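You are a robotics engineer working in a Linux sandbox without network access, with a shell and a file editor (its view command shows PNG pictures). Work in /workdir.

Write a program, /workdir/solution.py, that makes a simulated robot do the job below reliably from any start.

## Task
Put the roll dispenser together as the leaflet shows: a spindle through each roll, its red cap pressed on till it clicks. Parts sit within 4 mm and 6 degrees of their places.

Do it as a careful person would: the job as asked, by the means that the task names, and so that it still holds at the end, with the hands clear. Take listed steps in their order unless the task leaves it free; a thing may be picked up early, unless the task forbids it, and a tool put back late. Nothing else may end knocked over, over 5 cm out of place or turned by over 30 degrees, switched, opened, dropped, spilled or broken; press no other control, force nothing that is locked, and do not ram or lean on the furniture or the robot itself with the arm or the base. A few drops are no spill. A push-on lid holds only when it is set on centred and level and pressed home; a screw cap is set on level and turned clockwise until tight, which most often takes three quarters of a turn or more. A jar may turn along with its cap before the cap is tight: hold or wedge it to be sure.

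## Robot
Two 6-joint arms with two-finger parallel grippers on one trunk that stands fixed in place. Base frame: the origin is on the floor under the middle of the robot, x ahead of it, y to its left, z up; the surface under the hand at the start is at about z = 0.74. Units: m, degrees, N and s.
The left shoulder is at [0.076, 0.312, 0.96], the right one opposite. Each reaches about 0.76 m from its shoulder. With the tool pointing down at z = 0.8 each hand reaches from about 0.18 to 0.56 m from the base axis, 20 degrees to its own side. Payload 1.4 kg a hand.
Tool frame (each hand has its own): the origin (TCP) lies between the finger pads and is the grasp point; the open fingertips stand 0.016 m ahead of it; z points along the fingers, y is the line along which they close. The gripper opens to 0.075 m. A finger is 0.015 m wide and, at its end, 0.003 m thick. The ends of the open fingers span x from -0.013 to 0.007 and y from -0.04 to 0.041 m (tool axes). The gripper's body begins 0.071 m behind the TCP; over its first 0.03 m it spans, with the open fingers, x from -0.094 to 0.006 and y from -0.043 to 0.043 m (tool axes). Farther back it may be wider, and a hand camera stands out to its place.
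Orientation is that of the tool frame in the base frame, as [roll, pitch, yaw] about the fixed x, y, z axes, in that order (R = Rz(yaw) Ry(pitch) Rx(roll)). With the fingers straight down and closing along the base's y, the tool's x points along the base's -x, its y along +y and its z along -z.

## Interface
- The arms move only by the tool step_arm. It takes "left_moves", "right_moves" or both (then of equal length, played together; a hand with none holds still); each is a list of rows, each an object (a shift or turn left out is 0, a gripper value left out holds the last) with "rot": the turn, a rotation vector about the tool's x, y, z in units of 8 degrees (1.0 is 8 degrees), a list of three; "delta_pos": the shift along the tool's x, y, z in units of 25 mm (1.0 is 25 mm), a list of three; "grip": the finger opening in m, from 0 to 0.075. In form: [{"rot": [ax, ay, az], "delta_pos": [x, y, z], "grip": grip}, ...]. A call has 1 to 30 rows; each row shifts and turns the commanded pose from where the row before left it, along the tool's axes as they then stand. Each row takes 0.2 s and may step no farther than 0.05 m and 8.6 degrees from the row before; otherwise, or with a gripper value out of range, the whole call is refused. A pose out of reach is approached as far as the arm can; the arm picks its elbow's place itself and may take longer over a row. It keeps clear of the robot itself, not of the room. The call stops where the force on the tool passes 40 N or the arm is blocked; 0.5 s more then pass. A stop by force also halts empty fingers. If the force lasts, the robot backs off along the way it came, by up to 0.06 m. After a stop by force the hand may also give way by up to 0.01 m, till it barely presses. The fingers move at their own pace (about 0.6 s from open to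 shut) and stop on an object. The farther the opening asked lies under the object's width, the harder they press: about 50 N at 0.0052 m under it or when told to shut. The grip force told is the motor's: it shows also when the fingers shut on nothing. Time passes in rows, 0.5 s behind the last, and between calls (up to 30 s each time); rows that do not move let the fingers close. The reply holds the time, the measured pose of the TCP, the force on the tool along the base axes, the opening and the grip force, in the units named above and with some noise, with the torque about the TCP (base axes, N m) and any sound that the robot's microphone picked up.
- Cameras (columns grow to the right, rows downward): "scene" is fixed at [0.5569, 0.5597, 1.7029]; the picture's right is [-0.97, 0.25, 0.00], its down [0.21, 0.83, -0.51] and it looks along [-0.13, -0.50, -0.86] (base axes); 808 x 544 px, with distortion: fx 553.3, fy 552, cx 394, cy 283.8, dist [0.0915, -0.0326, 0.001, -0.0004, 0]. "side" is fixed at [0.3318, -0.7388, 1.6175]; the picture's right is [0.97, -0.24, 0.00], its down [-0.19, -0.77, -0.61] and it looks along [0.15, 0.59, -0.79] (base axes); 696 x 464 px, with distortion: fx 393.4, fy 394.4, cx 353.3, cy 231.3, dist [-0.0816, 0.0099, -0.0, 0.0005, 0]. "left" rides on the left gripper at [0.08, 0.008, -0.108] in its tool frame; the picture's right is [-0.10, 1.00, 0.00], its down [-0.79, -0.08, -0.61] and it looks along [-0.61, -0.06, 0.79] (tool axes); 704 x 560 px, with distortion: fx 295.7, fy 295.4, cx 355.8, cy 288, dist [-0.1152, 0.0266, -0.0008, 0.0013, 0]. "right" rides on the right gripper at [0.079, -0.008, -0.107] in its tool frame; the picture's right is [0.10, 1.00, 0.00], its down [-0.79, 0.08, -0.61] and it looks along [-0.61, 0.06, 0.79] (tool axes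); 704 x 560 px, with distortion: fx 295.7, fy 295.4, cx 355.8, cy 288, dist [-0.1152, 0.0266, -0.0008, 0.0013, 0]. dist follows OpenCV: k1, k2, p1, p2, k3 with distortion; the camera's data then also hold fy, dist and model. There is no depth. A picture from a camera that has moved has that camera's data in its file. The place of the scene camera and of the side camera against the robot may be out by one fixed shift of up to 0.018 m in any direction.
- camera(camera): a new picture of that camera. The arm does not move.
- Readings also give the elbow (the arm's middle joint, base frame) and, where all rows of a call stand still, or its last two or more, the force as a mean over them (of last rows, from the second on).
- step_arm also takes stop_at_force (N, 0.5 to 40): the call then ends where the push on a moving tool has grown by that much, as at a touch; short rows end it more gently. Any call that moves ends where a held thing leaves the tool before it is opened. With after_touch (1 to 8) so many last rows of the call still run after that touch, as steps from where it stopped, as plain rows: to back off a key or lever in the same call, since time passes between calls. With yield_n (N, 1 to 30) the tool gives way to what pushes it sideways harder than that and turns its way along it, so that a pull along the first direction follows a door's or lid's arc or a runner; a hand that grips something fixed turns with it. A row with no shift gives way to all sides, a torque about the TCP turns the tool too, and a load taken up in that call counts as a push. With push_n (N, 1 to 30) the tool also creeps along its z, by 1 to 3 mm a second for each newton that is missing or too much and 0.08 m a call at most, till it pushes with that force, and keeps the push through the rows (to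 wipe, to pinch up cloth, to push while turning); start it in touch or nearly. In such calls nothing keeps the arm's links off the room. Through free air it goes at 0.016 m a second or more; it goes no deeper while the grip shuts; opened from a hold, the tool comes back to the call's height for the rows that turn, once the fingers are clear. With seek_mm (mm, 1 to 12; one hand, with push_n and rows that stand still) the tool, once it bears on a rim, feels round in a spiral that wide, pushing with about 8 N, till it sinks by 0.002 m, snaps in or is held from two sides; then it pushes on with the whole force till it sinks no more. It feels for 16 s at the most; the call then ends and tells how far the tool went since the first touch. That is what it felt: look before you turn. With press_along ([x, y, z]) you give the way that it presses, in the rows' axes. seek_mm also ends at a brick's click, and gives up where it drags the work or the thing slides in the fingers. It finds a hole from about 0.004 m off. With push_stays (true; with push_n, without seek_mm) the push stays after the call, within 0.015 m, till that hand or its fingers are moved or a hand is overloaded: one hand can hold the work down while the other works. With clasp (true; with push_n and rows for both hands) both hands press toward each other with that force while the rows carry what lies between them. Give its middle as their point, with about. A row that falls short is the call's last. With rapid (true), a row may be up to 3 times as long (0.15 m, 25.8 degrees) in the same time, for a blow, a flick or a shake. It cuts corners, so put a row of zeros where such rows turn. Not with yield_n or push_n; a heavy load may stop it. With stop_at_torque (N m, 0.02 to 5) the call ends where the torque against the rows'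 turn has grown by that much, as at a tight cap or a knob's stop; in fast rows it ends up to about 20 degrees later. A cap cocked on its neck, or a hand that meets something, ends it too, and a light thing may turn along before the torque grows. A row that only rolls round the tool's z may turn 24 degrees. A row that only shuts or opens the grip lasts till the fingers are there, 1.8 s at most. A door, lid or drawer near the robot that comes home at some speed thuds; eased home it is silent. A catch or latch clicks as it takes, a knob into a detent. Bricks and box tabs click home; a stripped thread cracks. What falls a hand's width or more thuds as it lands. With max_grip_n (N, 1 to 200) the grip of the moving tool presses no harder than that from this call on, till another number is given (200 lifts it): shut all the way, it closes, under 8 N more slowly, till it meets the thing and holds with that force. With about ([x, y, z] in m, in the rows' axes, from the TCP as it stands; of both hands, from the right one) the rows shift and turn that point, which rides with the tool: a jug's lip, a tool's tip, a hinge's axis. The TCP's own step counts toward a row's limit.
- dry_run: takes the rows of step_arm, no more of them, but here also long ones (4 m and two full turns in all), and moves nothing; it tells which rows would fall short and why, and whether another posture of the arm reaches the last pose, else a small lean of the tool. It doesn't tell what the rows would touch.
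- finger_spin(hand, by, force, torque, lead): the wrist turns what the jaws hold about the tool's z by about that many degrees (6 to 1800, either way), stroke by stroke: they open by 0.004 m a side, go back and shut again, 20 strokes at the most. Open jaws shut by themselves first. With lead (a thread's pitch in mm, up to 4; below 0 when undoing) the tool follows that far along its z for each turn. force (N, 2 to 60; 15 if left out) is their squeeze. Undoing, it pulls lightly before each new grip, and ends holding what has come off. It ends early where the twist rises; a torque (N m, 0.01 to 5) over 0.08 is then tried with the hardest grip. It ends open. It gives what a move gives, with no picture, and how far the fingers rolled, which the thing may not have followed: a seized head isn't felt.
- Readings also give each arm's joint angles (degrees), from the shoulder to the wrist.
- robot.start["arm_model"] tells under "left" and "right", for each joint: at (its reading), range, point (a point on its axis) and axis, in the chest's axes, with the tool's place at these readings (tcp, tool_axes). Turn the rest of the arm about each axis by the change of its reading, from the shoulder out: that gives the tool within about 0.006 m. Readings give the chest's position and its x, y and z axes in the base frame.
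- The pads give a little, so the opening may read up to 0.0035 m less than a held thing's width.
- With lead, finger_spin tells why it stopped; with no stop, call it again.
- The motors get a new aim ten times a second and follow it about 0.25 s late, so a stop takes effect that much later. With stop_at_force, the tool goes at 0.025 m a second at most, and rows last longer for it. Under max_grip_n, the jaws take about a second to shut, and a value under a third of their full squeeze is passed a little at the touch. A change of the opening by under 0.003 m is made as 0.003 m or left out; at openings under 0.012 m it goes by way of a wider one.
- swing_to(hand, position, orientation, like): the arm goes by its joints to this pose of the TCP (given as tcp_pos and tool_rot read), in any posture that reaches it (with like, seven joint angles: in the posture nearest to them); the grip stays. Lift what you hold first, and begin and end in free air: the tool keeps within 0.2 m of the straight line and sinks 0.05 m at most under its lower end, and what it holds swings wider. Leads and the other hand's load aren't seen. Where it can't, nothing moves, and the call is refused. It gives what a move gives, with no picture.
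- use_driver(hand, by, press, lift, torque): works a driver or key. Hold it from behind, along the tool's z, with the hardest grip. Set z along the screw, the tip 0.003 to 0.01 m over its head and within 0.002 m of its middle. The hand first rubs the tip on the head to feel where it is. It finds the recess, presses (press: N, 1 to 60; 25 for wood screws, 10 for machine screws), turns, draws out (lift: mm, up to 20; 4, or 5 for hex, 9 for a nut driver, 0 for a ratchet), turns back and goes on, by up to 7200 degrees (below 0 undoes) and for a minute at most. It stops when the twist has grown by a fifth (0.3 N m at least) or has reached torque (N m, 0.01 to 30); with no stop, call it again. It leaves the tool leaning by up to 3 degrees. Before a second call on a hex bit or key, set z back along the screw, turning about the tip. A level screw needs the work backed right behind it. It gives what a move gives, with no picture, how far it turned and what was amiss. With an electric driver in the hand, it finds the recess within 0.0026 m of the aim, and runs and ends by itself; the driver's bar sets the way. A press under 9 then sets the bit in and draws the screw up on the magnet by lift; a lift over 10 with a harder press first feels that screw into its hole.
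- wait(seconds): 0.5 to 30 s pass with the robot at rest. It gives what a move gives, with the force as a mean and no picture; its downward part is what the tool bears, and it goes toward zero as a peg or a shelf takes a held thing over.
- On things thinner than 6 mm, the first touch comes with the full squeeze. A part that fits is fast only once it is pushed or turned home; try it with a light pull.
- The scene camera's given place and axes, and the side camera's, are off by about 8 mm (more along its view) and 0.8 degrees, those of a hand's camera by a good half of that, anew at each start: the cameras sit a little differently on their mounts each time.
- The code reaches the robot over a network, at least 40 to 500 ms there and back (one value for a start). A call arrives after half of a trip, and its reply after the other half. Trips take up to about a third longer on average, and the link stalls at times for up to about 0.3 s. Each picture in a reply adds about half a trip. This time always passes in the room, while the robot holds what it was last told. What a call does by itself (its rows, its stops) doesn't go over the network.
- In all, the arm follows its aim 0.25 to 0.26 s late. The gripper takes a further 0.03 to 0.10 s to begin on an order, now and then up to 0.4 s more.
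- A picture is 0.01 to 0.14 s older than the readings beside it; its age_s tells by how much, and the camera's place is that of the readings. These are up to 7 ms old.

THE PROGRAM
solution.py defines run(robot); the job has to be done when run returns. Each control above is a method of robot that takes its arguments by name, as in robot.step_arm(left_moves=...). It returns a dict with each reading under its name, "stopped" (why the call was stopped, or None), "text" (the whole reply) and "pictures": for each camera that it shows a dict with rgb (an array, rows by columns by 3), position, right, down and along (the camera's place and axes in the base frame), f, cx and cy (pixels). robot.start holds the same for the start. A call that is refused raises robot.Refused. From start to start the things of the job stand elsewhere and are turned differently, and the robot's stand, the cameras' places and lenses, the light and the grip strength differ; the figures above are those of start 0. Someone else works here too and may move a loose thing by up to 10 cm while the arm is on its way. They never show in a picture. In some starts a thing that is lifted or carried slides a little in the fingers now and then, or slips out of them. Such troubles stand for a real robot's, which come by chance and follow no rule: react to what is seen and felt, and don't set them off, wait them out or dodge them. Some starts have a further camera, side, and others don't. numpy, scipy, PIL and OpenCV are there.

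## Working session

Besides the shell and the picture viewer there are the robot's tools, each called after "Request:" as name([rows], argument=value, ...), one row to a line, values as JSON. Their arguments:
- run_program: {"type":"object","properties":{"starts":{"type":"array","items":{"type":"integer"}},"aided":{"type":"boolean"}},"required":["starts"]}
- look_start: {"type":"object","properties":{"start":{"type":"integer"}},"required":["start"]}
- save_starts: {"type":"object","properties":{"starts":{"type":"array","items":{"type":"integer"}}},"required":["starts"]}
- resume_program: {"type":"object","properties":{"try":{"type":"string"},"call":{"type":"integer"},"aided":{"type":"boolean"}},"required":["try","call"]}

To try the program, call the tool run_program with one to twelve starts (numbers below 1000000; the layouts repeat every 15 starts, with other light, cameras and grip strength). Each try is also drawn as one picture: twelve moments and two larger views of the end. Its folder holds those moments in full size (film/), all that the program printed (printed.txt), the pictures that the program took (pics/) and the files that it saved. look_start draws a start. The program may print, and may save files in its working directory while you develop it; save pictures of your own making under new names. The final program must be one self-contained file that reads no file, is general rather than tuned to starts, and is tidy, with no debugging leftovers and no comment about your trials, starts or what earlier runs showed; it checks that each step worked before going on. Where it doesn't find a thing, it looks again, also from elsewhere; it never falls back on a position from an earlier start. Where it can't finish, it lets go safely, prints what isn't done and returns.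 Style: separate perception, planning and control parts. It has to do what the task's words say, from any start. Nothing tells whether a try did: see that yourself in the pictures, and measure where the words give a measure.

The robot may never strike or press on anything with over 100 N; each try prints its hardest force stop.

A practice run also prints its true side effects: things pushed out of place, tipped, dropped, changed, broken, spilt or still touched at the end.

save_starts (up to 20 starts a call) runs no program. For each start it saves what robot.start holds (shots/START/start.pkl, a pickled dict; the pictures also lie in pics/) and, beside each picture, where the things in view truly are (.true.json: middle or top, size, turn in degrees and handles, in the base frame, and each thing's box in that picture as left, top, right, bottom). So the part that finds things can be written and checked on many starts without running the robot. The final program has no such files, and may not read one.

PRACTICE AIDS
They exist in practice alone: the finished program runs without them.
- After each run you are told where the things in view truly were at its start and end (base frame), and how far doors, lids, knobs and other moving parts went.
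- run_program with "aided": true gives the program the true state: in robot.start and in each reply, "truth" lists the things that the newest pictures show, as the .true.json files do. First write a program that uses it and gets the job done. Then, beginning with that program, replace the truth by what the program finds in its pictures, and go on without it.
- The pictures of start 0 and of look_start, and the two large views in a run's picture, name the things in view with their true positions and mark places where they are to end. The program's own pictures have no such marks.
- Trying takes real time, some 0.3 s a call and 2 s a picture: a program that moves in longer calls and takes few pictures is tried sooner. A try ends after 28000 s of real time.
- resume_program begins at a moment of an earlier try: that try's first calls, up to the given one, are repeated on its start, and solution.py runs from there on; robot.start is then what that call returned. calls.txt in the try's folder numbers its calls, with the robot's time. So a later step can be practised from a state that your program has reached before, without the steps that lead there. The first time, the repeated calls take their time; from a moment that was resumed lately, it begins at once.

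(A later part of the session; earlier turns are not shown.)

```bash
cd /workdir; cat src/c_shape.py src/d_belief.py
```

```text
# ======================================================================================
# Shapes of the parts and of the gripper (drawn in mm)
# ======================================================================================
PALE, GREY, STEEL, DARK, RED, GREEN, BROWN, BLUE = range(8)
Outline = namedtuple('Outline', 'point tangent outward colour')


class Shape:
    """Convex pieces (for hiding and for clearance) and the edges that a camera can see."""

    def __init__(self, spacing=3.0):
        self.spacing = spacing * MM
        self.corners, self.creases, self.tubes, self.patches = [], [], [], []

    def bulk(self, corners):
        """A convex piece whose edges are not looked for."""
        self.corners.append(np.array(corners, float) * MM)
        return self

    def hull(self, corners, colour):
        """A convex piece with sharp edges."""
        corners = self.bulk(corners).corners[-1]
        planes = self.planes_of(corners)
        touches = np.abs(corners @ planes[:, :3].T + planes[:, 3]) < 1e-7
        for i, j in itertools.combinations(range(len(corners)), 2):
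            normals = planes[touches[i] & touches[j], :3]
            if len(normals) == 2 and normals[0] @ normals[1] < 0.9:
                for point in self.along(corners[i], corners[j]):
                    self.creases.append((point, unit(corners[j] - corners[i]), *normals, np.zeros(3), colour, True))
        return self

    def prism(self, xs, section, colour):
        return self.hull([(x, y, z) for x in xs for y, z in section], colour)

    def turned(self, profile, T=np.eye(4)):
        """A round piece about T's x axis: (x, radius, colour from there on), outside to the left of the line."""
        colours = [entry[2] for entry in profile]
        profile = np.array([entry[:2] for entry in profile], float) * MM
        steps = unit(np.diff(profile, axis=0))
        normals = np.c_[-steps[:, 1], steps[:, 0]]
        origin, axis = T[:3, 3], T[:3, 0]

        def spokes(count):
            angles = np.arange(count) * 2 * np.pi / count
            return np.outer(np.cos(angles), T[:3, 1]) + np.outer(np.sin(angles), T[:3, 2])
        for k, (x, r) in enumerate(profile[1:-1]):
            colour, away = colours[k + 1], np.zeros(3)
            if normals[k] @ normals[k + 1] > 0.999:
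                colour, away = (colours[k], axis) if colour == GREY else (colour, -axis)
            for spoke in spokes(20 if r < 7 * MM and colour != STEEL else 36):
                before, after = normals[k:k + 2] @ [axis, spoke]
                point = origin + x * axis + r * spoke
                self.creases.append((point, np.cross(axis, spoke), before, after, away, colour, False))
        for (x0, r0), (x1, r1), colour in zip(profile, profile[1:], colours):
            if r0 == r1 and x1 > x0:
                self.tubes.append((self.along(origin + x0 * axis, origin + x1 * axis), axis, r0, colour))
        widest = profile[profile[:, 1] == profile[:, 1].max()][[0, -1]]
        return self.bulk(np.vstack([origin + x * axis + r * spokes(12) for x, r in widest]) / MM)

    def patch(self, xs, ys, zs, colour):
        """Points inside the thing that show this colour from all sides."""
        self.patches.append((lattice(xs, ys, zs) * MM, colour))
        return self

    def along(self, a, b):
        count = max(1, int(norm(b - a) / self.spacing + 0.37))
        return a + np.outer((np.arange(count) + 0.5) / count, b - a)

    @staticmethod
    def planes_of(corners):
        planes = ConvexHull(corners).equations
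        return planes[np.unique(planes.round(6) + 0.0, axis=0, return_index=True)[1]]

    def done(self):
        """Packs the pieces into one array and drops the edges where two of them join."""
        planes = [self.planes_of(corners) for corners in self.corners]
        self.planes = np.array([np.resize(p, (max(map(len, planes)), 4)) for p in planes])
        self.low, self.high = np.vstack(self.corners).min(0), np.vstack(self.corners).max(0)
        if self.creases:
            point, tangent, n1, n2, away, colour, may_join = (np.array(c) for c in zip(*self.creases))
            apart = 0.3 * MM * unit(n1 - n2)
            keep = ~may_join | (np.minimum(self.distance(point + apart), self.distance(point - apart)) > -0.05 * MM)
            self.creases = [c[keep] for c in (point, tangent, n1, n2, away, colour)]
        return self

    def skin(self, spacing):
        """Points on the pieces' faces, about this far apart."""
        points = []
        for corners in self.corners:
            for face in corners[ConvexHull(corners).simplices]:
                count = int(norm(face - np.roll(face, 1, 0), axis=1).max() / spacing * 1.5) + 2
                shares = lattice(*[np.linspace(0, 1, count)] * 2)
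                shares = shares[shares.sum(1) < 1.001]
                points.append(face[0] + shares @ (face[1:] - face[0]))
        points = np.vstack(self.corners + points)
        first = np.unique(np.round(points / spacing), axis=0, return_index=True)[1]
        return np.unique(np.vstack(self.corners + [points[first]]), axis=0)

    def distance(self, points):
        """Distance of points from the nearest piece (never too large; below zero inside)."""
        flat = self.planes.reshape(-1, 4)
        heights = flat[:, :3] @ points.T + flat[:, 3:]
        return heights.reshape(*self.planes.shape[:2], len(points)).max(1).min(0)

    def hides(self, points, eye, grown=-0.3 * MM):
        """Which points lie behind a piece as seen from the eye."""
        rays = eye - points
        cuts = (np.array([self.low - 3 * MM, self.high + 3 * MM])[:, None] - points) / np.where(rays == 0, 1e-9, rays)
        hidden = np.maximum(cuts.min(0).max(1), 0) < np.minimum(cuts.max(0).min(1), 1)
        flat = self.planes.reshape(-1, 4)
        size = (hidden.sum(), *self.planes.shape[:2])
        height = (points[hidden] @ flat[:, :3].T + flat[:, 3] - grown).reshape(size)
        slope = (rays[hidden] @ flat[:, :3].T).reshape(size)
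        cut = -height / np.where(np.abs(slope) < 1e-9, 1e-9, slope)
        enter = np.where(slope <= -1e-9, cut, 0).max(2)
        leave = np.where(slope > -1e-9, cut, 1).min(2)
        hidden[hidden] = (np.maximum(enter, 0) < leave).any(1)
        return hidden

    def outline(self, eye):
        """The edge points that show from the eye; outward leads off their colour, and is zero for mere folds."""
        point, tangent, n1, n2, away, colour = self.creases
        view = unit(eye - point)
        facing = np.sort(np.c_[(view * n1).sum(1), (view * n2).sum(1)])
        rim = facing[:, 0] < 0
        seen = np.where(rim, facing[:, 1] > 0.05, (facing[:, 0] > 0.1) & (colour != DARK) & (colour != STEEL))
        parts = [(point[seen], tangent[seen], (unit(n1 + n2) * rim[:, None] + away)[seen], colour[seen])]
        for centres, axis, radius, colour in self.tubes:
            toward = eye - centres[0] - axis * (axis @ (eye - centres[0]))
            ratio = radius / norm(toward)
            for sign in (1, -1) if ratio < 0.9 else ():
                out = ratio * unit(toward) + sign * np.sqrt(1 - ratio ** 2) * np.cross(axis, unit(toward))
                same = np.ones((len(centres), 1))
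                parts.append((centres + radius * out, same * axis, same * out, np.full(len(centres), colour)))
        edges = Outline(*(np.concatenate(c) for c in zip(*parts)))
        return subset(edges, ~self.hides(edges.point, eye))


def subset(edges, keep):
    return Outline(*(column[keep] for column in edges))


class Assembly:
    """A shape with the parts that sit on it, given as (shape, pose)."""

    def __init__(self, base, parts):
        self.parts, self.patches, self.corners = [(base, np.eye(4)), *parts], base.patches, base.corners

    def outline(self, eye):
        outlines = []
        for part in self.parts:
            shape, T = part
            point, tangent, outward, colour = shape.outline(apply(inverse(T), eye))
            edges = Outline(apply(T, point), tangent @ T[:3, :3].T, outward @ T[:3, :3].T, colour)
            for other, back in [(other[0], inverse(other[1])) for other in self.parts if other is not part]:
                edges = subset(edges, ~other.hides(apply(back, edges.point), apply(back, eye), 0.0))
            outlines.append(edges)
        return Outline(*map(np.concatenate, zip(*outlines)))


UPRIGHT = turn(EY * -np.pi / 2)
CRADLES = (0.076, 0.016, -0.044)
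AXIS_HEIGHT, WALL, PLATE_TOP, PEG_ROW = 0.0355, 0.113, 0.013, -0.089
REST_SLOTS = [pose((0.011, y, 0.021)) for y in (-0.06, 0.0, 0.06)]
SPINDLE_HALF, KNOB_FACE, CAP_HALF = 0.133, 0.111, 0.012


def frame_shape():
    """Origin under the plate's middle, x toward the knobs, y away from the pegs."""
    shape = Shape(4.0).hull(lattice((-113, 113), (-104, 104), (0, 13)), GREY)
    ends = [-74] + [y / MM + d for y in CRADLES[::-1] for d in (-7.5, 7.5)] + [104]
    for side in (1, -1):
        xs = (side * 105, side * 113)
        shape.hull(lattice(xs, (-74, 104), (13, 28.4)), GREY)
        for a, b in zip(ends[::2], ends[1::2]):
            shape.prism(xs, [(a, 28.4), (b, 28.4), (b, 54), (b - 4, 58), (a + 4, 58), (a, 54)], GREY)
        peg = pose((side * 0.09, PEG_ROW, 0), UPRIGHT)
        shape.turned([(13, 4, GREY), (28, 4, GREY), (31, 2.3, GREY), (31, 0, GREY)], peg)
        for y in CRADLES:
            rail = [(y / MM + side * d, z) for d, z in [(9.5, 13), (20, 24.1), (24.1, 24.1), (13, 13)]]
            shape.prism((-80, 80), rail, GREY)
    shape.patch((-107, 0, 107), range(-60, 101, 32), [12], PALE)
    return shape.patch(range(-99, 100, 33), [-95], [12], PALE).done()


def roll_shape(colour):
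    """A card core, and a pale label with two green stripes round the middle."""
    wrapper = GREY if colour == PALE else colour
    label = [(-25.3, 22, GREY), (-23, 22, GREEN), (-20, 22, GREY), (20, 22, GREEN), (23, 22, GREY), (25.3, 22, wrapper)]
    profile = [(-70, 12, BROWN), (-100, 12, BROWN), (-100, 22, wrapper), *(label[1:-1] if colour == PALE else label),
               (100, 22, wrapper), (100, 12, BROWN), (70, 12, BROWN)]
    return Shape().turned(profile).patch((-92, -65, -38, 38, 65, 92), (-14, 14), [0], colour).done()


def with_spindle(shape, T):
    """x points from the tip to the knob."""
    shaft = [(-133, 0), (-133, 3.1), (-128.4, 6), (111, 6)]
    knob = [(111, 6), (111, 12.6), (112, 13.6), (132, 13.6), (133, 12.6), (133, 0)]
    return shape.turned([(x, r, STEEL) for x, r in shaft], T).turned([(x, r, DARK) for x, r in knob], T)


def spindle_shape():
    shape = with_spindle(Shape(), np.eye(4))
    return shape.patch(range(-125, 101, 25), [0], [0], GREY).patch((117, 127), (-7, 7), [0], DARK).done()


def cap_shape():
    """x points out of the bore."""
    profile = [(-12, 0), (-12, 12), (-10.2, 13.8), (12, 13.8), (12, 0)]
    return Shape().turned([(x, r, RED) for x, r in profile]).patch((-8, 8), (-9, 0, 9), [0], RED).done()


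def bar_shape():
    shape = Shape(4.0).hull(lattice((-110, 110), (-10, 10), (-11, 11)), GREY)
    for x, side in itertools.product((-0.09, 0.09), (1, -1)):
        hole = pose((x, 0, 0), turn(EY * side * np.pi / 2))
        shape.turned([(11, 6, GREY), (11, 5, GREY), (6, 5, GREY)], hole).corners.pop()
    return shape.patch(range(-105, 106, 30), (-5, 5), [0], GREY).done()


@functools.lru_cache(maxsize=None)
def rest_shape(loaded=False):
    """Origin under the board's middle; the spindles lie along x, in three pairs of V blocks."""
    shape = Shape(4.0).hull(lattice((-100, 100), (-80, 80), (0, 5)), BROWN)
    for x, y, side in itertools.product((-80, 80), (-60, 0, 60), (1, -1)):
        section = [(2, 5), (2, 15), (12, 24), (16, 22), (16, 5)]
        shape.bulk([(x + dx, y + side * dy, z) for dx in (-6, 6) for dy, z in section])
    shape.patch(range(-90, 91, 45), (-75, -30, 30, 75), [5], BROWN)
    if loaded:
        for slot in REST_SLOTS:
            with_spindle(shape, slot)
        shape.patch((128, 138), (-60, 0, 60), [21], DARK).patch(range(-110, 111, 55), (-60, 0, 60), [21], GREY)
    return shape.done()


def leaflet_shape():
    """Origin under the middle of the sheet's lower edge, y to the back."""
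    shape = Shape(8.0).prism((-210, 210), [(0, 0), (1, 0), (151, 265), (150, 265)], PALE)
    shape.bulk([(x, y, z) for x in (-205, 205) for y, z in [(10, 0), (193, 0), (128, 212)]])
    shape.patch(range(-200, 201, 50), [4], [7], PALE).patch((-203, 203), [45], [80], PALE)
    return shape.patch(range(-200, 201, 50), [-12], [0], BLUE).patch((-222, 222), [0], [0], BLUE).done()


@functools.lru_cache(maxsize=None)
def mount_shape():
    """The robot's platform, with its pole and the arms' feet, in the base frame."""
    shape = Shape().bulk(lattice((-80, 170), (-440, 440), (800, 860)))
    for x, y, top in ((60, 300, 1000), (60, -300, 1000), (-25, 0, 1700)):
        shape.bulk(lattice((x - 38, x + 38), (y - 38, y + 38), (860, top)))
    return shape.done()


FINGER_FRONT = [(6.1, 23.0, -48), (6.1, 14.6, -28), (5.3, 7.6, -9), (6, 4.9, 4), (6, 2.7, 16), (6, 0, 16)]
FINGER_BACK = [(-5.4, 0, 16), (-21.8, 0.15, -3), (-40.5, 1.6, -23)]


@functools.lru_cache(maxsize=None)
def gripper_shape(opening):
    """The hand in the tool frame with its camera as the last piece; opening in whole mm."""
    sections = [(16, -6, 2.7), (-9, -28, 7.6), (-30, -48, 15.5), (-50, -92, 24), (-72, -94, 24)]
    shape = Shape()
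    for side, pair in itertools.product((1, -1), zip(sections, sections[1:])):
        shape.bulk([(x, side * (opening / 2 + y), z) for z, back, thick in pair for x in (back, 6) for y in (0, thick)])
    shape.bulk(lattice((-94, 8), (-45, 45), (-101, -72))).bulk(lattice((-10, 8), (-45, 45), (-72, -63)))
    shape.bulk([(-44 + 34 * np.cos(a), 34 * np.sin(a), z) for a in np.arange(8) * np.pi / 4 for z in (-101, -170)])
    return shape.bulk([*lattice([-12], (-6, 6), (-138, -120)), *lattice((66, 104), (-24, 24), (-138, -94))]).done()


class FingerEdges:
    """The fingers' silhouette, which shows a hand's camera where it sits on the hand."""

    def __init__(self, opening):
        line = np.array(FINGER_FRONT + FINGER_BACK) * MM + EY * opening / 2
        pairs = [(a * (1, side, 1), b * (1, side, 1), side) for side in (1, -1) for a, b in zip(line, line[1:])]
        self.parts = [(p, unit(b - a), side) for a, b, side in pairs for p in Shape(2.0).along(a, b)]

    def outline(self, eye):
        point, tangent, side = (np.array(c) for c in zip(*self.parts))
        outward = unit(np.cross(tangent, eye - point)) * side[:, None]
        return Outline(point, tangent, outward, np.full(len(point), DARK))


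# ======================================================================================
# Perception: the estimate of where everything is
# ======================================================================================
ROLLS = ('green roll', 'white roll', 'brown roll')
SPINDLES = ('spindle 1', 'spindle 2', 'spindle 3')
CAPS = ('cap 1', 'cap 2', 'cap 3')
THINGS = ('leaflet', 'frame', 'rest', *ROLLS, 'bar', *SPINDLES, *CAPS)
FIXED_CAMERAS = ('scene', 'side')
ARM_SLACK = spread(0.9, 0.13)


def make_shapes():
    return {'frame': frame_shape(), 'rest': rest_shape(), 'bar': bar_shape(), 'leaflet': leaflet_shape(),
            **dict(zip(ROLLS, map(roll_shape, (GREEN, PALE, BROWN)))),
            **dict.fromkeys(SPINDLES, spindle_shape()), **dict.fromkeys(CAPS, cap_shape())}


def stance(name):
    """How a thing lies on the table, as its pose over the origin."""
    if name in SPINDLES:
        return pose((0, 0, TABLE + 0.010), turn(EY * -1.8 * DEG))
    return pose((0, 0, TABLE + (0.022 if name in ROLLS else 0.0137 if name in CAPS else 0.011 if name == 'bar' else 0)))


def lying(shift, yaw):
    """Covariance of a thing on the table whose place (mm) and turn (degrees) are uncertain."""
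    return spread((shift, shift, 0.4), (0.15, 0.15, yaw))


def tumbled(T):
    """Covariance of a long thing that may lie aslant on other things."""
    axes = np.kron(np.diag((1, 0)), np.eye(3)) + np.kron(np.diag((0, 1)), levelled(T)[:3, :3])
    return axes @ spread((12, 12, 14), (20, 10, 6)) @ axes.T


def grip_play(local, shift, angle):
    """Covariance of a held thing that may have slid and turned about the grasp point."""
    carry = twist_carry(local[:3, 3])
    return carry @ spread(shift, angle) @ carry.T


class Belief:
    """A tree of uncertain poses with one joint covariance (an iterated Kalman filter).

    Each arm has a shoulder, offsets of its joints' readings, some slack at the tool, which is
    forgotten as the arm moves, and a camera. A thing hangs on the table, a hand or another thing.
    """

    def __init__(self):
        names = [f'{part} {hand}' for hand in HANDS for part in ('shoulder', 'joints', 'camera')]
        names += [*HANDS, *THINGS, *(f'camera {name}' for name in FIXED_CAMERAS)]
        self.slot = {name: slice(6 * k, 6 * k + 6) for k, name in enumerate(names)}
        self.cov = np.zeros((6 * len(names),) * 2)
        self.parent, self.local, self.read_joints, self.lost_at = {}, {}, {}, {}
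        self.table_top, self.mouth_votes, self.fallen = None, dict.fromkeys(CAPS, 0.0), set()
        self.opening = dict.fromkeys(HANDS, OPEN)
        self.shapes = make_shapes()
        for hand in HANDS:
            self.put(f'shoulder {hand}', None, pose(shoulder(hand)), spread(3, 0.4))
            self.put(f'joints {hand}', f'shoulder {hand}', np.zeros(6), np.eye(6) * (2.2 * DEG) ** 2)
            self.put(hand, f'joints {hand}', np.eye(4), ARM_SLACK)

    def put(self, name, parent, local, cov):
        """Sets a pose anew, with its covariance in the parent's axes."""
        slot = self.slot[name]
        self.parent[name], self.local[name] = parent, local
        self.cov[slot], self.cov[:, slot] = 0, 0
        self.cov[slot, slot] = cov

    def snapshot(self):
        return dict(self.parent), dict(self.local), self.cov.copy()

    def restore(self, snapshot):
        self.parent, self.local, self.cov = (part.copy() for part in snapshot)

    def loosen(self, name, cov):
        self.cov[self.slot[name], self.slot[name]] += cov

    def forget(self, name):
        """What hangs on a forgotten thing is known again once that is found."""
        if self.knows(name):
            self.lost_at[name] = self.pose(name)[:3, 3]
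        self.parent.pop(name, None)
        self.mouth_votes[name] = 0.0

    def play(self, name, wide):
        """How far a thing may have crept since it was last seen or, if wide, have been nudged."""
        if self.parent[name] is None:
            return lying(12 if name == 'frame' else 8, 5) if wide else spread((0.2, 0.2, 0.05), (0.02, 0.02, 0.08))
        if self.parent[name] in HANDS:
            return grip_play(self.local[name], *(((7, 0.5, 5), (1.5, 7, 1)) if wide else ((0.4, 0.1, 0.4), (0.1, 0.4, 0.1))))
        if wide:
            return spread((5, 0.5, 0.5), 0.3) if name in (*ROLLS, 'bar') else spread((10, 2, 2), 1.0)
        return spread((0.5, 0.1, 0.1), 0.05)

    def grasped(self, name, hand):
        """The closing jaws centre a thing between them and square it to their faces."""
        T = self.relative(name, hand)[0]
        if name != 'frame':
            along, across = unit(T[:3, 0] * (1, 0, 1)), EY if T[1, 1] > 0 else -EY
            T = pose(T[:3, 3] * (1, 0, 1), np.c_[along, across, np.cross(along, across)])
        self.put(name, hand, T, grip_play(T, (1.5, 0.5, 1.5), (0.7, 1.0, 0.5)))

    def laid_down(self, name):
        T = self.pose(name)
        self.put(name, None, flat_pose(*T[:2, 3], 0, heading(T)) @ stance(name), lying(3, 2))

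    def seated(self, names, cradle):
        """The one of these things that sits on a cradle's axis, or None."""
        for name in names:
            if self.parent.get(name) == 'frame':
                if norm(self.local[name][1:3, 3] - (CRADLES[cradle], AXIS_HEIGHT)) < (0.006 if name in ROLLS else 0.025):
                    return name
        return None

    def load(self, hand):
        """The thing that the hand carries, or None."""
        return next(iter(self.children(hand)), None)

    def knows(self, name):
        return name is None or name in self.parent and self.knows(self.parent[name])

    def known(self):
        return [name for name in THINGS if self.knows(name)]

    def children(self, name):
        return [child for child in self.known() if self.parent[child] == name]

    def set_reading(self, hand, tool):
        """Takes the tool's pose as the motors tell it."""
        q = solve_joints(shifted(tool, -shoulder(hand)))
        way = norm((q - self.read_joints.get(hand, q)) * (1, 1, 1, 0.5, 0.5, 0.2))
        self.read_joints[hand] = q
        if way > 0.1 * DEG:
            kept, slot = 0.9 * np.exp(-way / 0.25), self.slot[hand]
            self.local[hand] = nudged(np.eye(4), kept * twist_between(np.eye(4), self.local[hand]))
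            self.cov[slot] *= kept
            self.cov[:, slot] *= kept
            self.loosen(hand, (1 - kept ** 2) * ARM_SLACK)
            self.loosen(f'joints {hand}', np.eye(6) * min(way, 0.5) * (0.04 * DEG) ** 2)

    def joints(self, hand):
        return self.read_joints[hand] + self.local[f'joints {hand}']

    def step(self, name):
        """A pose in its parent's frame, and the twist of it that each of its six states gives."""
        if not name.startswith('joints'):
            return self.local[name], np.eye(6)
        T, points, axes = chain(self.joints(name.split()[1]))
        return T, np.vstack([np.cross(axes, T[:3, 3] - points).T, axes.T])

    def pose(self, name):
        return np.eye(4) if name is None else self.pose(self.parent[name]) @ self.step(name)[0]

    def locate(self, name):
        """A pose in the base frame, and its twist as a linear function of the state."""
        if name is None:
            return np.eye(4), np.zeros((6, len(self.cov)))
        outer, J = self.locate(self.parent[name])
        local, own = self.step(name)
        T = outer @ local
        J = twist_carry(T[:3, 3] - outer[:3, 3]) @ J
        J[:, self.slot[name]] += twist_turn(outer[:3, :3]) @ own
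        return T, J

    def relative(self, name, base):
        """The same, seen from another pose of the tree."""
        (T, J), (B, K) = self.locate(name), self.locate(base)
        return inverse(B) @ T, twist_turn(B[:3, :3].T) @ (J - twist_carry(T[:3, 3] - B[:3, 3]) @ K)

    def expected(self, name, base):
        T, H = self.relative(name, base)
        return T, H @ self.cov @ H.T

    def surprise(self, name, camera, sighting):
        """Squared Mahalanobis distance of a sighting from what is expected."""
        T, cov = self.expected(name, camera)
        miss = sighting.weights @ twist_between(T, sighting.pose) + sighting.rest
        return miss @ np.linalg.solve(sighting.weights @ cov @ sighting.weights.T + np.eye(6), miss)

    def learn(self, name, camera, sighting):
        before, change = dict(self.local), np.zeros(len(self.cov))
        for _ in range(3):
            T, H = self.relative(name, camera)
            H = sighting.weights @ H
            miss = sighting.weights @ twist_between(T, sighting.pose) + sighting.rest
            gain = np.linalg.solve(H @ self.cov @ H.T + np.eye(6), H @ self.cov).T
            change = gain @ (miss + H @ change)
            for key, value in before.items():
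                step = change[self.slot[key]]
                self.local[key] = value + step if value.ndim == 1 else nudged(value, step)
        self.cov -= gain @ H @ self.cov
        self.cov = (self.cov + self.cov.T) / 2

    # ---- the arms as they truly stand ----
    def joints_for(self, hand, tools):
        """True joint angles that bring the tool to these poses, and the room that they leave."""
        tools = np.asarray(tools)
        q = solve_joints(inverse(self.pose(f'shoulder {hand}')) @ tools @ inverse(self.local[hand]))
        room = np.minimum(joint_room(q - self.local[f'joints {hand}']), (q[..., 2] - ELBOW_KINK - 10 * DEG) / 2)
        return q, np.minimum(room, (mount_gap(tools) - 5 * MM) * 0.4 * DEG / MM)

    def tool_at(self, hand, q):
        return self.pose(f'shoulder {hand}') @ chain(q)[0] @ self.local[hand]

    def balls(self, hand, q):
        return apply(self.pose(f'shoulder {hand}'), arm_balls(chain(q)[1]))

    def gripper(self, hand):
        return gripper_shape(round(self.opening[hand] / MM))
```

```bash
cd /workdir; cat src/e_view.py
```

```text
# ======================================================================================
# Perception: fitting a shape to a picture
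# ======================================================================================
# A fitted pose with its weights and what is left of its error; how many edge points were sought, the parts of them
# that matched and that have the right colour, the evidence in all, the part of the shape in view, and the match at
# the edges that run across its length.
Sighting = namedtuple('Sighting', 'pose weights rest count matched coloured evidence share ends')


class View:
    """One picture: its lens, maps of how well each pixel suits each colour, and where the robot hides it."""

    def __init__(self, picture, table_tone=None):
        self.focus = np.array([picture['f'], picture.get('fy', picture['f'])])
        self.centre = np.array([picture['cx'], picture['cy']])
        self.distortion = np.r_[picture.get('dist', []), np.zeros(5)][:5]
        rgb = cv2.GaussianBlur(picture['rgb'].astype(np.float32), (0, 0), 0.7)
        self.size = np.array(rgb.shape[1::-1])
        self.red = rgb[..., 0]
        self.contrast = rgb - 0.6 * rgb.mean(2, keepdims=True)
        red, green, blue = np.log(cv2.GaussianBlur(rgb, (0, 0), 0.7) + 4).transpose(2, 0, 1)
        tones = np.dstack([red - blue, red + blue - 2 * green, (red + green + blue) / 3])
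        self.table_tone = self.find_table(tones, table_tone)
        warm, pink, light = (tones - self.table_tone.astype(np.float32)).transpose(2, 0, 1)
        plain = ramp(warm, 0.05, 0.16) * ramp(warm, 0.75, 0.5) * ramp(np.abs(pink), 0.45, 0.25)
        self.colours = np.array([
            plain * ramp(light, -0.3, 0.1),
            plain * ramp(light, -0.9, -0.5),
            plain,
            ramp(light, -0.35, -0.7) * ramp(np.abs(pink), 0.5, 0.3) * ramp(warm, 0.9, 0.6) * ramp(warm, 0, 0.1),
            ramp(pink, 0.25, 0.55) * ramp(warm, 0.4, 0.7),
            ramp(pink, -0.5, -0.9) * ramp(warm + pink, 0.1, -0.3),
            ramp(warm, 0.5, 0.75) * ramp(pink, 0.35, 0.15) * ramp(warm + pink, 0.2, 0.45),
            ramp(warm, 0.16, 0.08) * ramp(np.abs(pink), 0.16, 0.08) * ramp(light, -0.8, -0.5)])
        self.open = np.pad(np.ones(self.size[::-1] - 8, np.uint8), 4)

    @staticmethod
    def find_table(tones, guess):
        """The table is the bluest large surface."""
        tones = tones[::4, ::4].reshape(-1, 3)
        tones = tones[tones[:, 2] > 3.7]
        tone = np.median(tones[tones[:, 0] <= np.percentile(tones[:, 0], 12)], 0) if guess is None else guess
        for _ in range(3):
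            near = norm(tones[:, :2] - tone[:2], axis=1) < 0.07
            if near.mean() > 0.04:
                tone = np.median(tones[near], 0)
        return tone

    def project(self, points):
        """Pixels of points in the camera's frame; far outside the picture for what the lens can't see."""
        flat = points[..., :2] / np.maximum(points[..., 2:], 1e-3)
        x, y = flat[..., :1], flat[..., 1:]
        k1, k2, p1, p2, k3 = self.distortion
        r2 = np.minimum(x * x + y * y, 3.0)
        bent = flat * (1 + r2 * (k1 + r2 * (k2 + r2 * k3)) + 2 * (p1 * y + p2 * x)) + r2 * (p2, p1)
        return bent * self.focus + self.centre

    def cover(self, points, margin=3):
        """Marks the convex hull of the points as hidden."""
        points = points[points[:, 2] > 0.02]
        if len(points) > 2:
            hull = cv2.convexHull(np.clip(self.project(points), -3000, 3000).astype(np.int32))
            cv2.fillConvexPoly(self.open, hull, 0)
            cv2.polylines(self.open, [hull], True, 0, 2 * margin + 1)

    def index(self, pixels):
        pixels = np.clip(pixels + 0.5, 0, self.size - 1).astype(np.int32)
        return pixels[..., 1], pixels[..., 0]

    def shows(self, pixels):
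        return self.open[self.index(pixels)] > 0

    def suits(self, pixels, colour):
        return self.colours[(colour, *self.index(pixels))]

    def redness(self, pixels):
        return self.red[self.index(pixels)] + 1

    def sample(self, pixels):
        pixels = pixels.astype(np.float32)
        return cv2.remap(self.contrast, pixels, None, cv2.INTER_LINEAR, borderMode=cv2.BORDER_REPLICATE)


class Fitter:
    """Finds the pose, in the camera's frame, that lays a shape's edges on those of a picture."""

    def __init__(self, view, shape, others=()):
        self.view, self.shape, self.others = view, shape, others
        self.random, self.whole = np.random.default_rng(0), 1

    def in_plain_view(self, points):
        plain = self.view.shows(self.view.project(points))
        for shape, other in self.others:
            back = inverse(other)
            plain &= ~shape.hides(apply(back, points), back[:3, 3], 2 * MM)
        return plain

    def shows_patch(self, T, number):
        points, colour = self.shape.patches[number]
        pixels = self.view.project(apply(T, points))
        return (self.view.suits(pixels, colour) * self.view.shows(pixels)).mean() > 0.4

    def visible(self, T):
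        """The edges that neither point at the camera nor lie behind other things."""
        eye = inverse(T)[:3, 3]
        edges = self.shape.outline(eye)
        keep = norm(np.cross(edges.tangent, unit(edges.point - eye)), axis=1) > 0.3
        self.whole = keep.sum()
        for shape, other in self.others:
            back = inverse(other)
            keep[keep] = ~shape.hides(apply(back @ T, edges.point[keep]), back[:3, 3], 0.0)
        return subset(edges, keep & (apply(T, edges.point)[:, 2] > 0.03))

    def laid(self, edges, T):
        """Pixels, outward normals, the pixels' change with a twist, and pixels to a metre."""
        points = apply(T, edges.point)
        pixels = self.view.project(points)
        lens = (self.view.project(points[:, None] + 1e-5 * np.eye(3)) - pixels[:, None]).transpose(0, 2, 1) / 1e-5
        along = unit(np.einsum('nij,nj->ni', lens, edges.tangent @ T[:3, :3].T))
        normals = along[:, ::-1] * (-1, 1)
        facing = np.einsum('ni,nij,nj->n', normals, lens, edges.outward @ T[:3, :3].T)
        J = np.concatenate([lens, np.cross((points - T[:3, 3])[:, None], lens)], 2)
        return pixels, normals * np.where(facing < 0, -1, 1)[:, None], J, self.view.focus[0] / points[:, 2]

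    def scatter(self, T, cov):
        """Tries many poses drawn from the prior, in ever narrower rounds, by the colours along the outline.

        Points that alone pin down some way of moving, as at the end of a long thing, weigh the more.
        """
        view, edges = self.view, self.visible(T)
        edges = subset(edges, (np.abs(view.project(apply(T, edges.point)) - view.centre) < view.size * 0.6).all(1))
        rim = edges.outward.any(1)
        edges = subset(edges, np.argsort(self.random.random(len(rim)) * np.where(rim, 1, 3))[:180])
        if len(edges.point) < 8:
            return T
        rim = edges.outward.any(1)
        values, vectors = np.linalg.eigh(cov)
        root = vectors * np.sqrt(np.maximum(values, 0))
        centre, width = np.zeros(6), 1.3
        for _ in range(6):
            pixels, normals, J, scale = self.laid(edges, nudged(T, root @ centre))
            across = np.einsum('ni,nik->nk', normals, J @ root)
            blur = width * np.percentile(norm(across, axis=1), 80)
            if blur < 0.9:
                break
            weight = (across @ np.linalg.inv(across.T @ across + 30 * np.eye(6)) * across).sum(1)
            weight = 0.6 * weight / weight.sum() + 0.4 / len(weight)
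            draws = self.random.normal(size=(1500 if blur > 6 else 500, 6)) * width
            tried = pixels + (draws @ (J @ root).reshape(-1, 6).T).reshape(len(draws), -1, 2)
            step = normals * np.clip(np.minimum(blur / 2, 4 * MM * scale), 2, 8)[:, None]
            gain = rim * (view.suits(tried - step, edges.colour) - view.suits(tried + step, edges.colour))
            if blur < 8:
                jump = np.abs(view.sample(tried + 1.2 * normals) - view.sample(tried - 1.2 * normals)).sum(2)
                gain = gain + 0.6 * jump / (jump + 15)
            score = (gain * view.shows(tried)) @ weight - 0.002 * ((centre + draws) ** 2).sum(1)
            best = np.argsort(-score)[:8]
            best = best[norm((tried[best] - tried[best[0]]).mean(1), axis=1) < blur / 2]
            centre, width = centre + draws[best].mean(0), width * 0.42
        return nudged(T, root @ centre)

    def find_edges(self, edges, pixels, normals, reach):
        """How far along each normal the likeliest edge lies, and how clear it is."""
        offsets = np.arange(-reach - 1, reach + 1.01, 0.5)
        line = pixels[:, None] + normals[:, None] * offsets[:, None]
        aside = (normals[:, ::-1] * (1, -1))[:, None]
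        profile = sum(self.view.sample(line + k * aside) for k in (-1, 0, 1)) / 3
        slope = norm(profile[:, 2:] - profile[:, :-2], axis=2)
        middle, line, offsets = slope[:, 1:-1], line[:, 2:-2], offsets[2:-2]
        colour, step = edges.colour[:, None], 2 * normals[:, None]
        sides = self.view.suits(line - step, colour) - self.view.suits(line + step, colour)
        score = middle / (middle + 4) * (1 + 0.7 * sides * edges.outward.any(1)[:, None])
        score *= np.exp(-(offsets / reach) ** 2) * ((middle >= slope[:, 2:]) & (middle > slope[:, :-2]) & (middle > 1.8))
        rows, best = np.arange(len(pixels)), score.argmax(1)
        a, b, c = (slope[rows, best + k] for k in range(3))
        return offsets[best] + 0.25 * (a - c) / np.minimum(a - 2 * b + c, -1e-6), (score.max(1) > 0) * np.minimum(b / 6, 1)

    def fit(self, expected, cov, floor=spread(0.25, 0.1)):
        """The sighting nearest to the expected pose, or None where too little of the shape is in view."""
        cov = cov + spread(0.3, 0.15)
        T, stiffness = self.scatter(expected, cov), np.linalg.inv(cov)
        for turn_number, reach in enumerate((4, 3, 2, 2)):
            if turn_number % 2 == 0:
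                edges = self.visible(T)
                edges = subset(edges, self.view.shows(self.view.project(apply(T, edges.point))))
                if len(edges.point) < 10:
                    return None
            pixels, normals, J, scale = self.laid(edges, T)
            J = np.einsum('ni,nik->nk', normals, J)
            offsets, clear = self.find_edges(edges, pixels, normals, reach)
            noise = 0.5 * np.sqrt(max(1.0, clear.sum() / 50))
            step, strayed = np.zeros(6), twist_between(expected, T)
            for _ in range(5):
                weight = clear / (1 + ((offsets - J @ step) / (0.35 * reach)) ** 2) ** 2 / noise ** 2
                step = np.linalg.solve(J.T * weight @ J + stiffness, J.T * weight @ offsets - stiffness @ strayed)
            T = nudged(T, step)
        misses, rim = offsets - J @ step, edges.outward.any(1)
        swell = rim * np.hypot(0.3, 0.25 * MM * scale)
        packed = np.linalg.qr(np.c_[J, swell, misses] * np.sqrt(weight)[:, None], mode='r')[:6]
        A, bias, rest = packed[:, :6], packed[:, 6], packed[:, 7]
        whiten = np.linalg.inv(np.linalg.cholesky(np.eye(6) + np.outer(bias, bias) + A @ floor @ A.T))
        hits = (clear > 0) & (np.abs(misses) < 1.1)
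        inside = self.view.suits(pixels - 2.5 * normals, edges.colour)[rim]
        ends = hits[rim & (np.abs(J[:, :3] @ T[:3, 0]) > 0.35 * scale)]
        return Sighting(T, whiten @ A, whiten @ rest, len(hits), hits.mean(), inside.mean() if rim.any() else 0.0,
                        (clear * hits).sum() - 0.6 * (~hits).sum(), len(hits) / self.whole,
                        ends.mean() if len(ends) >= 8 else 1.0)
```

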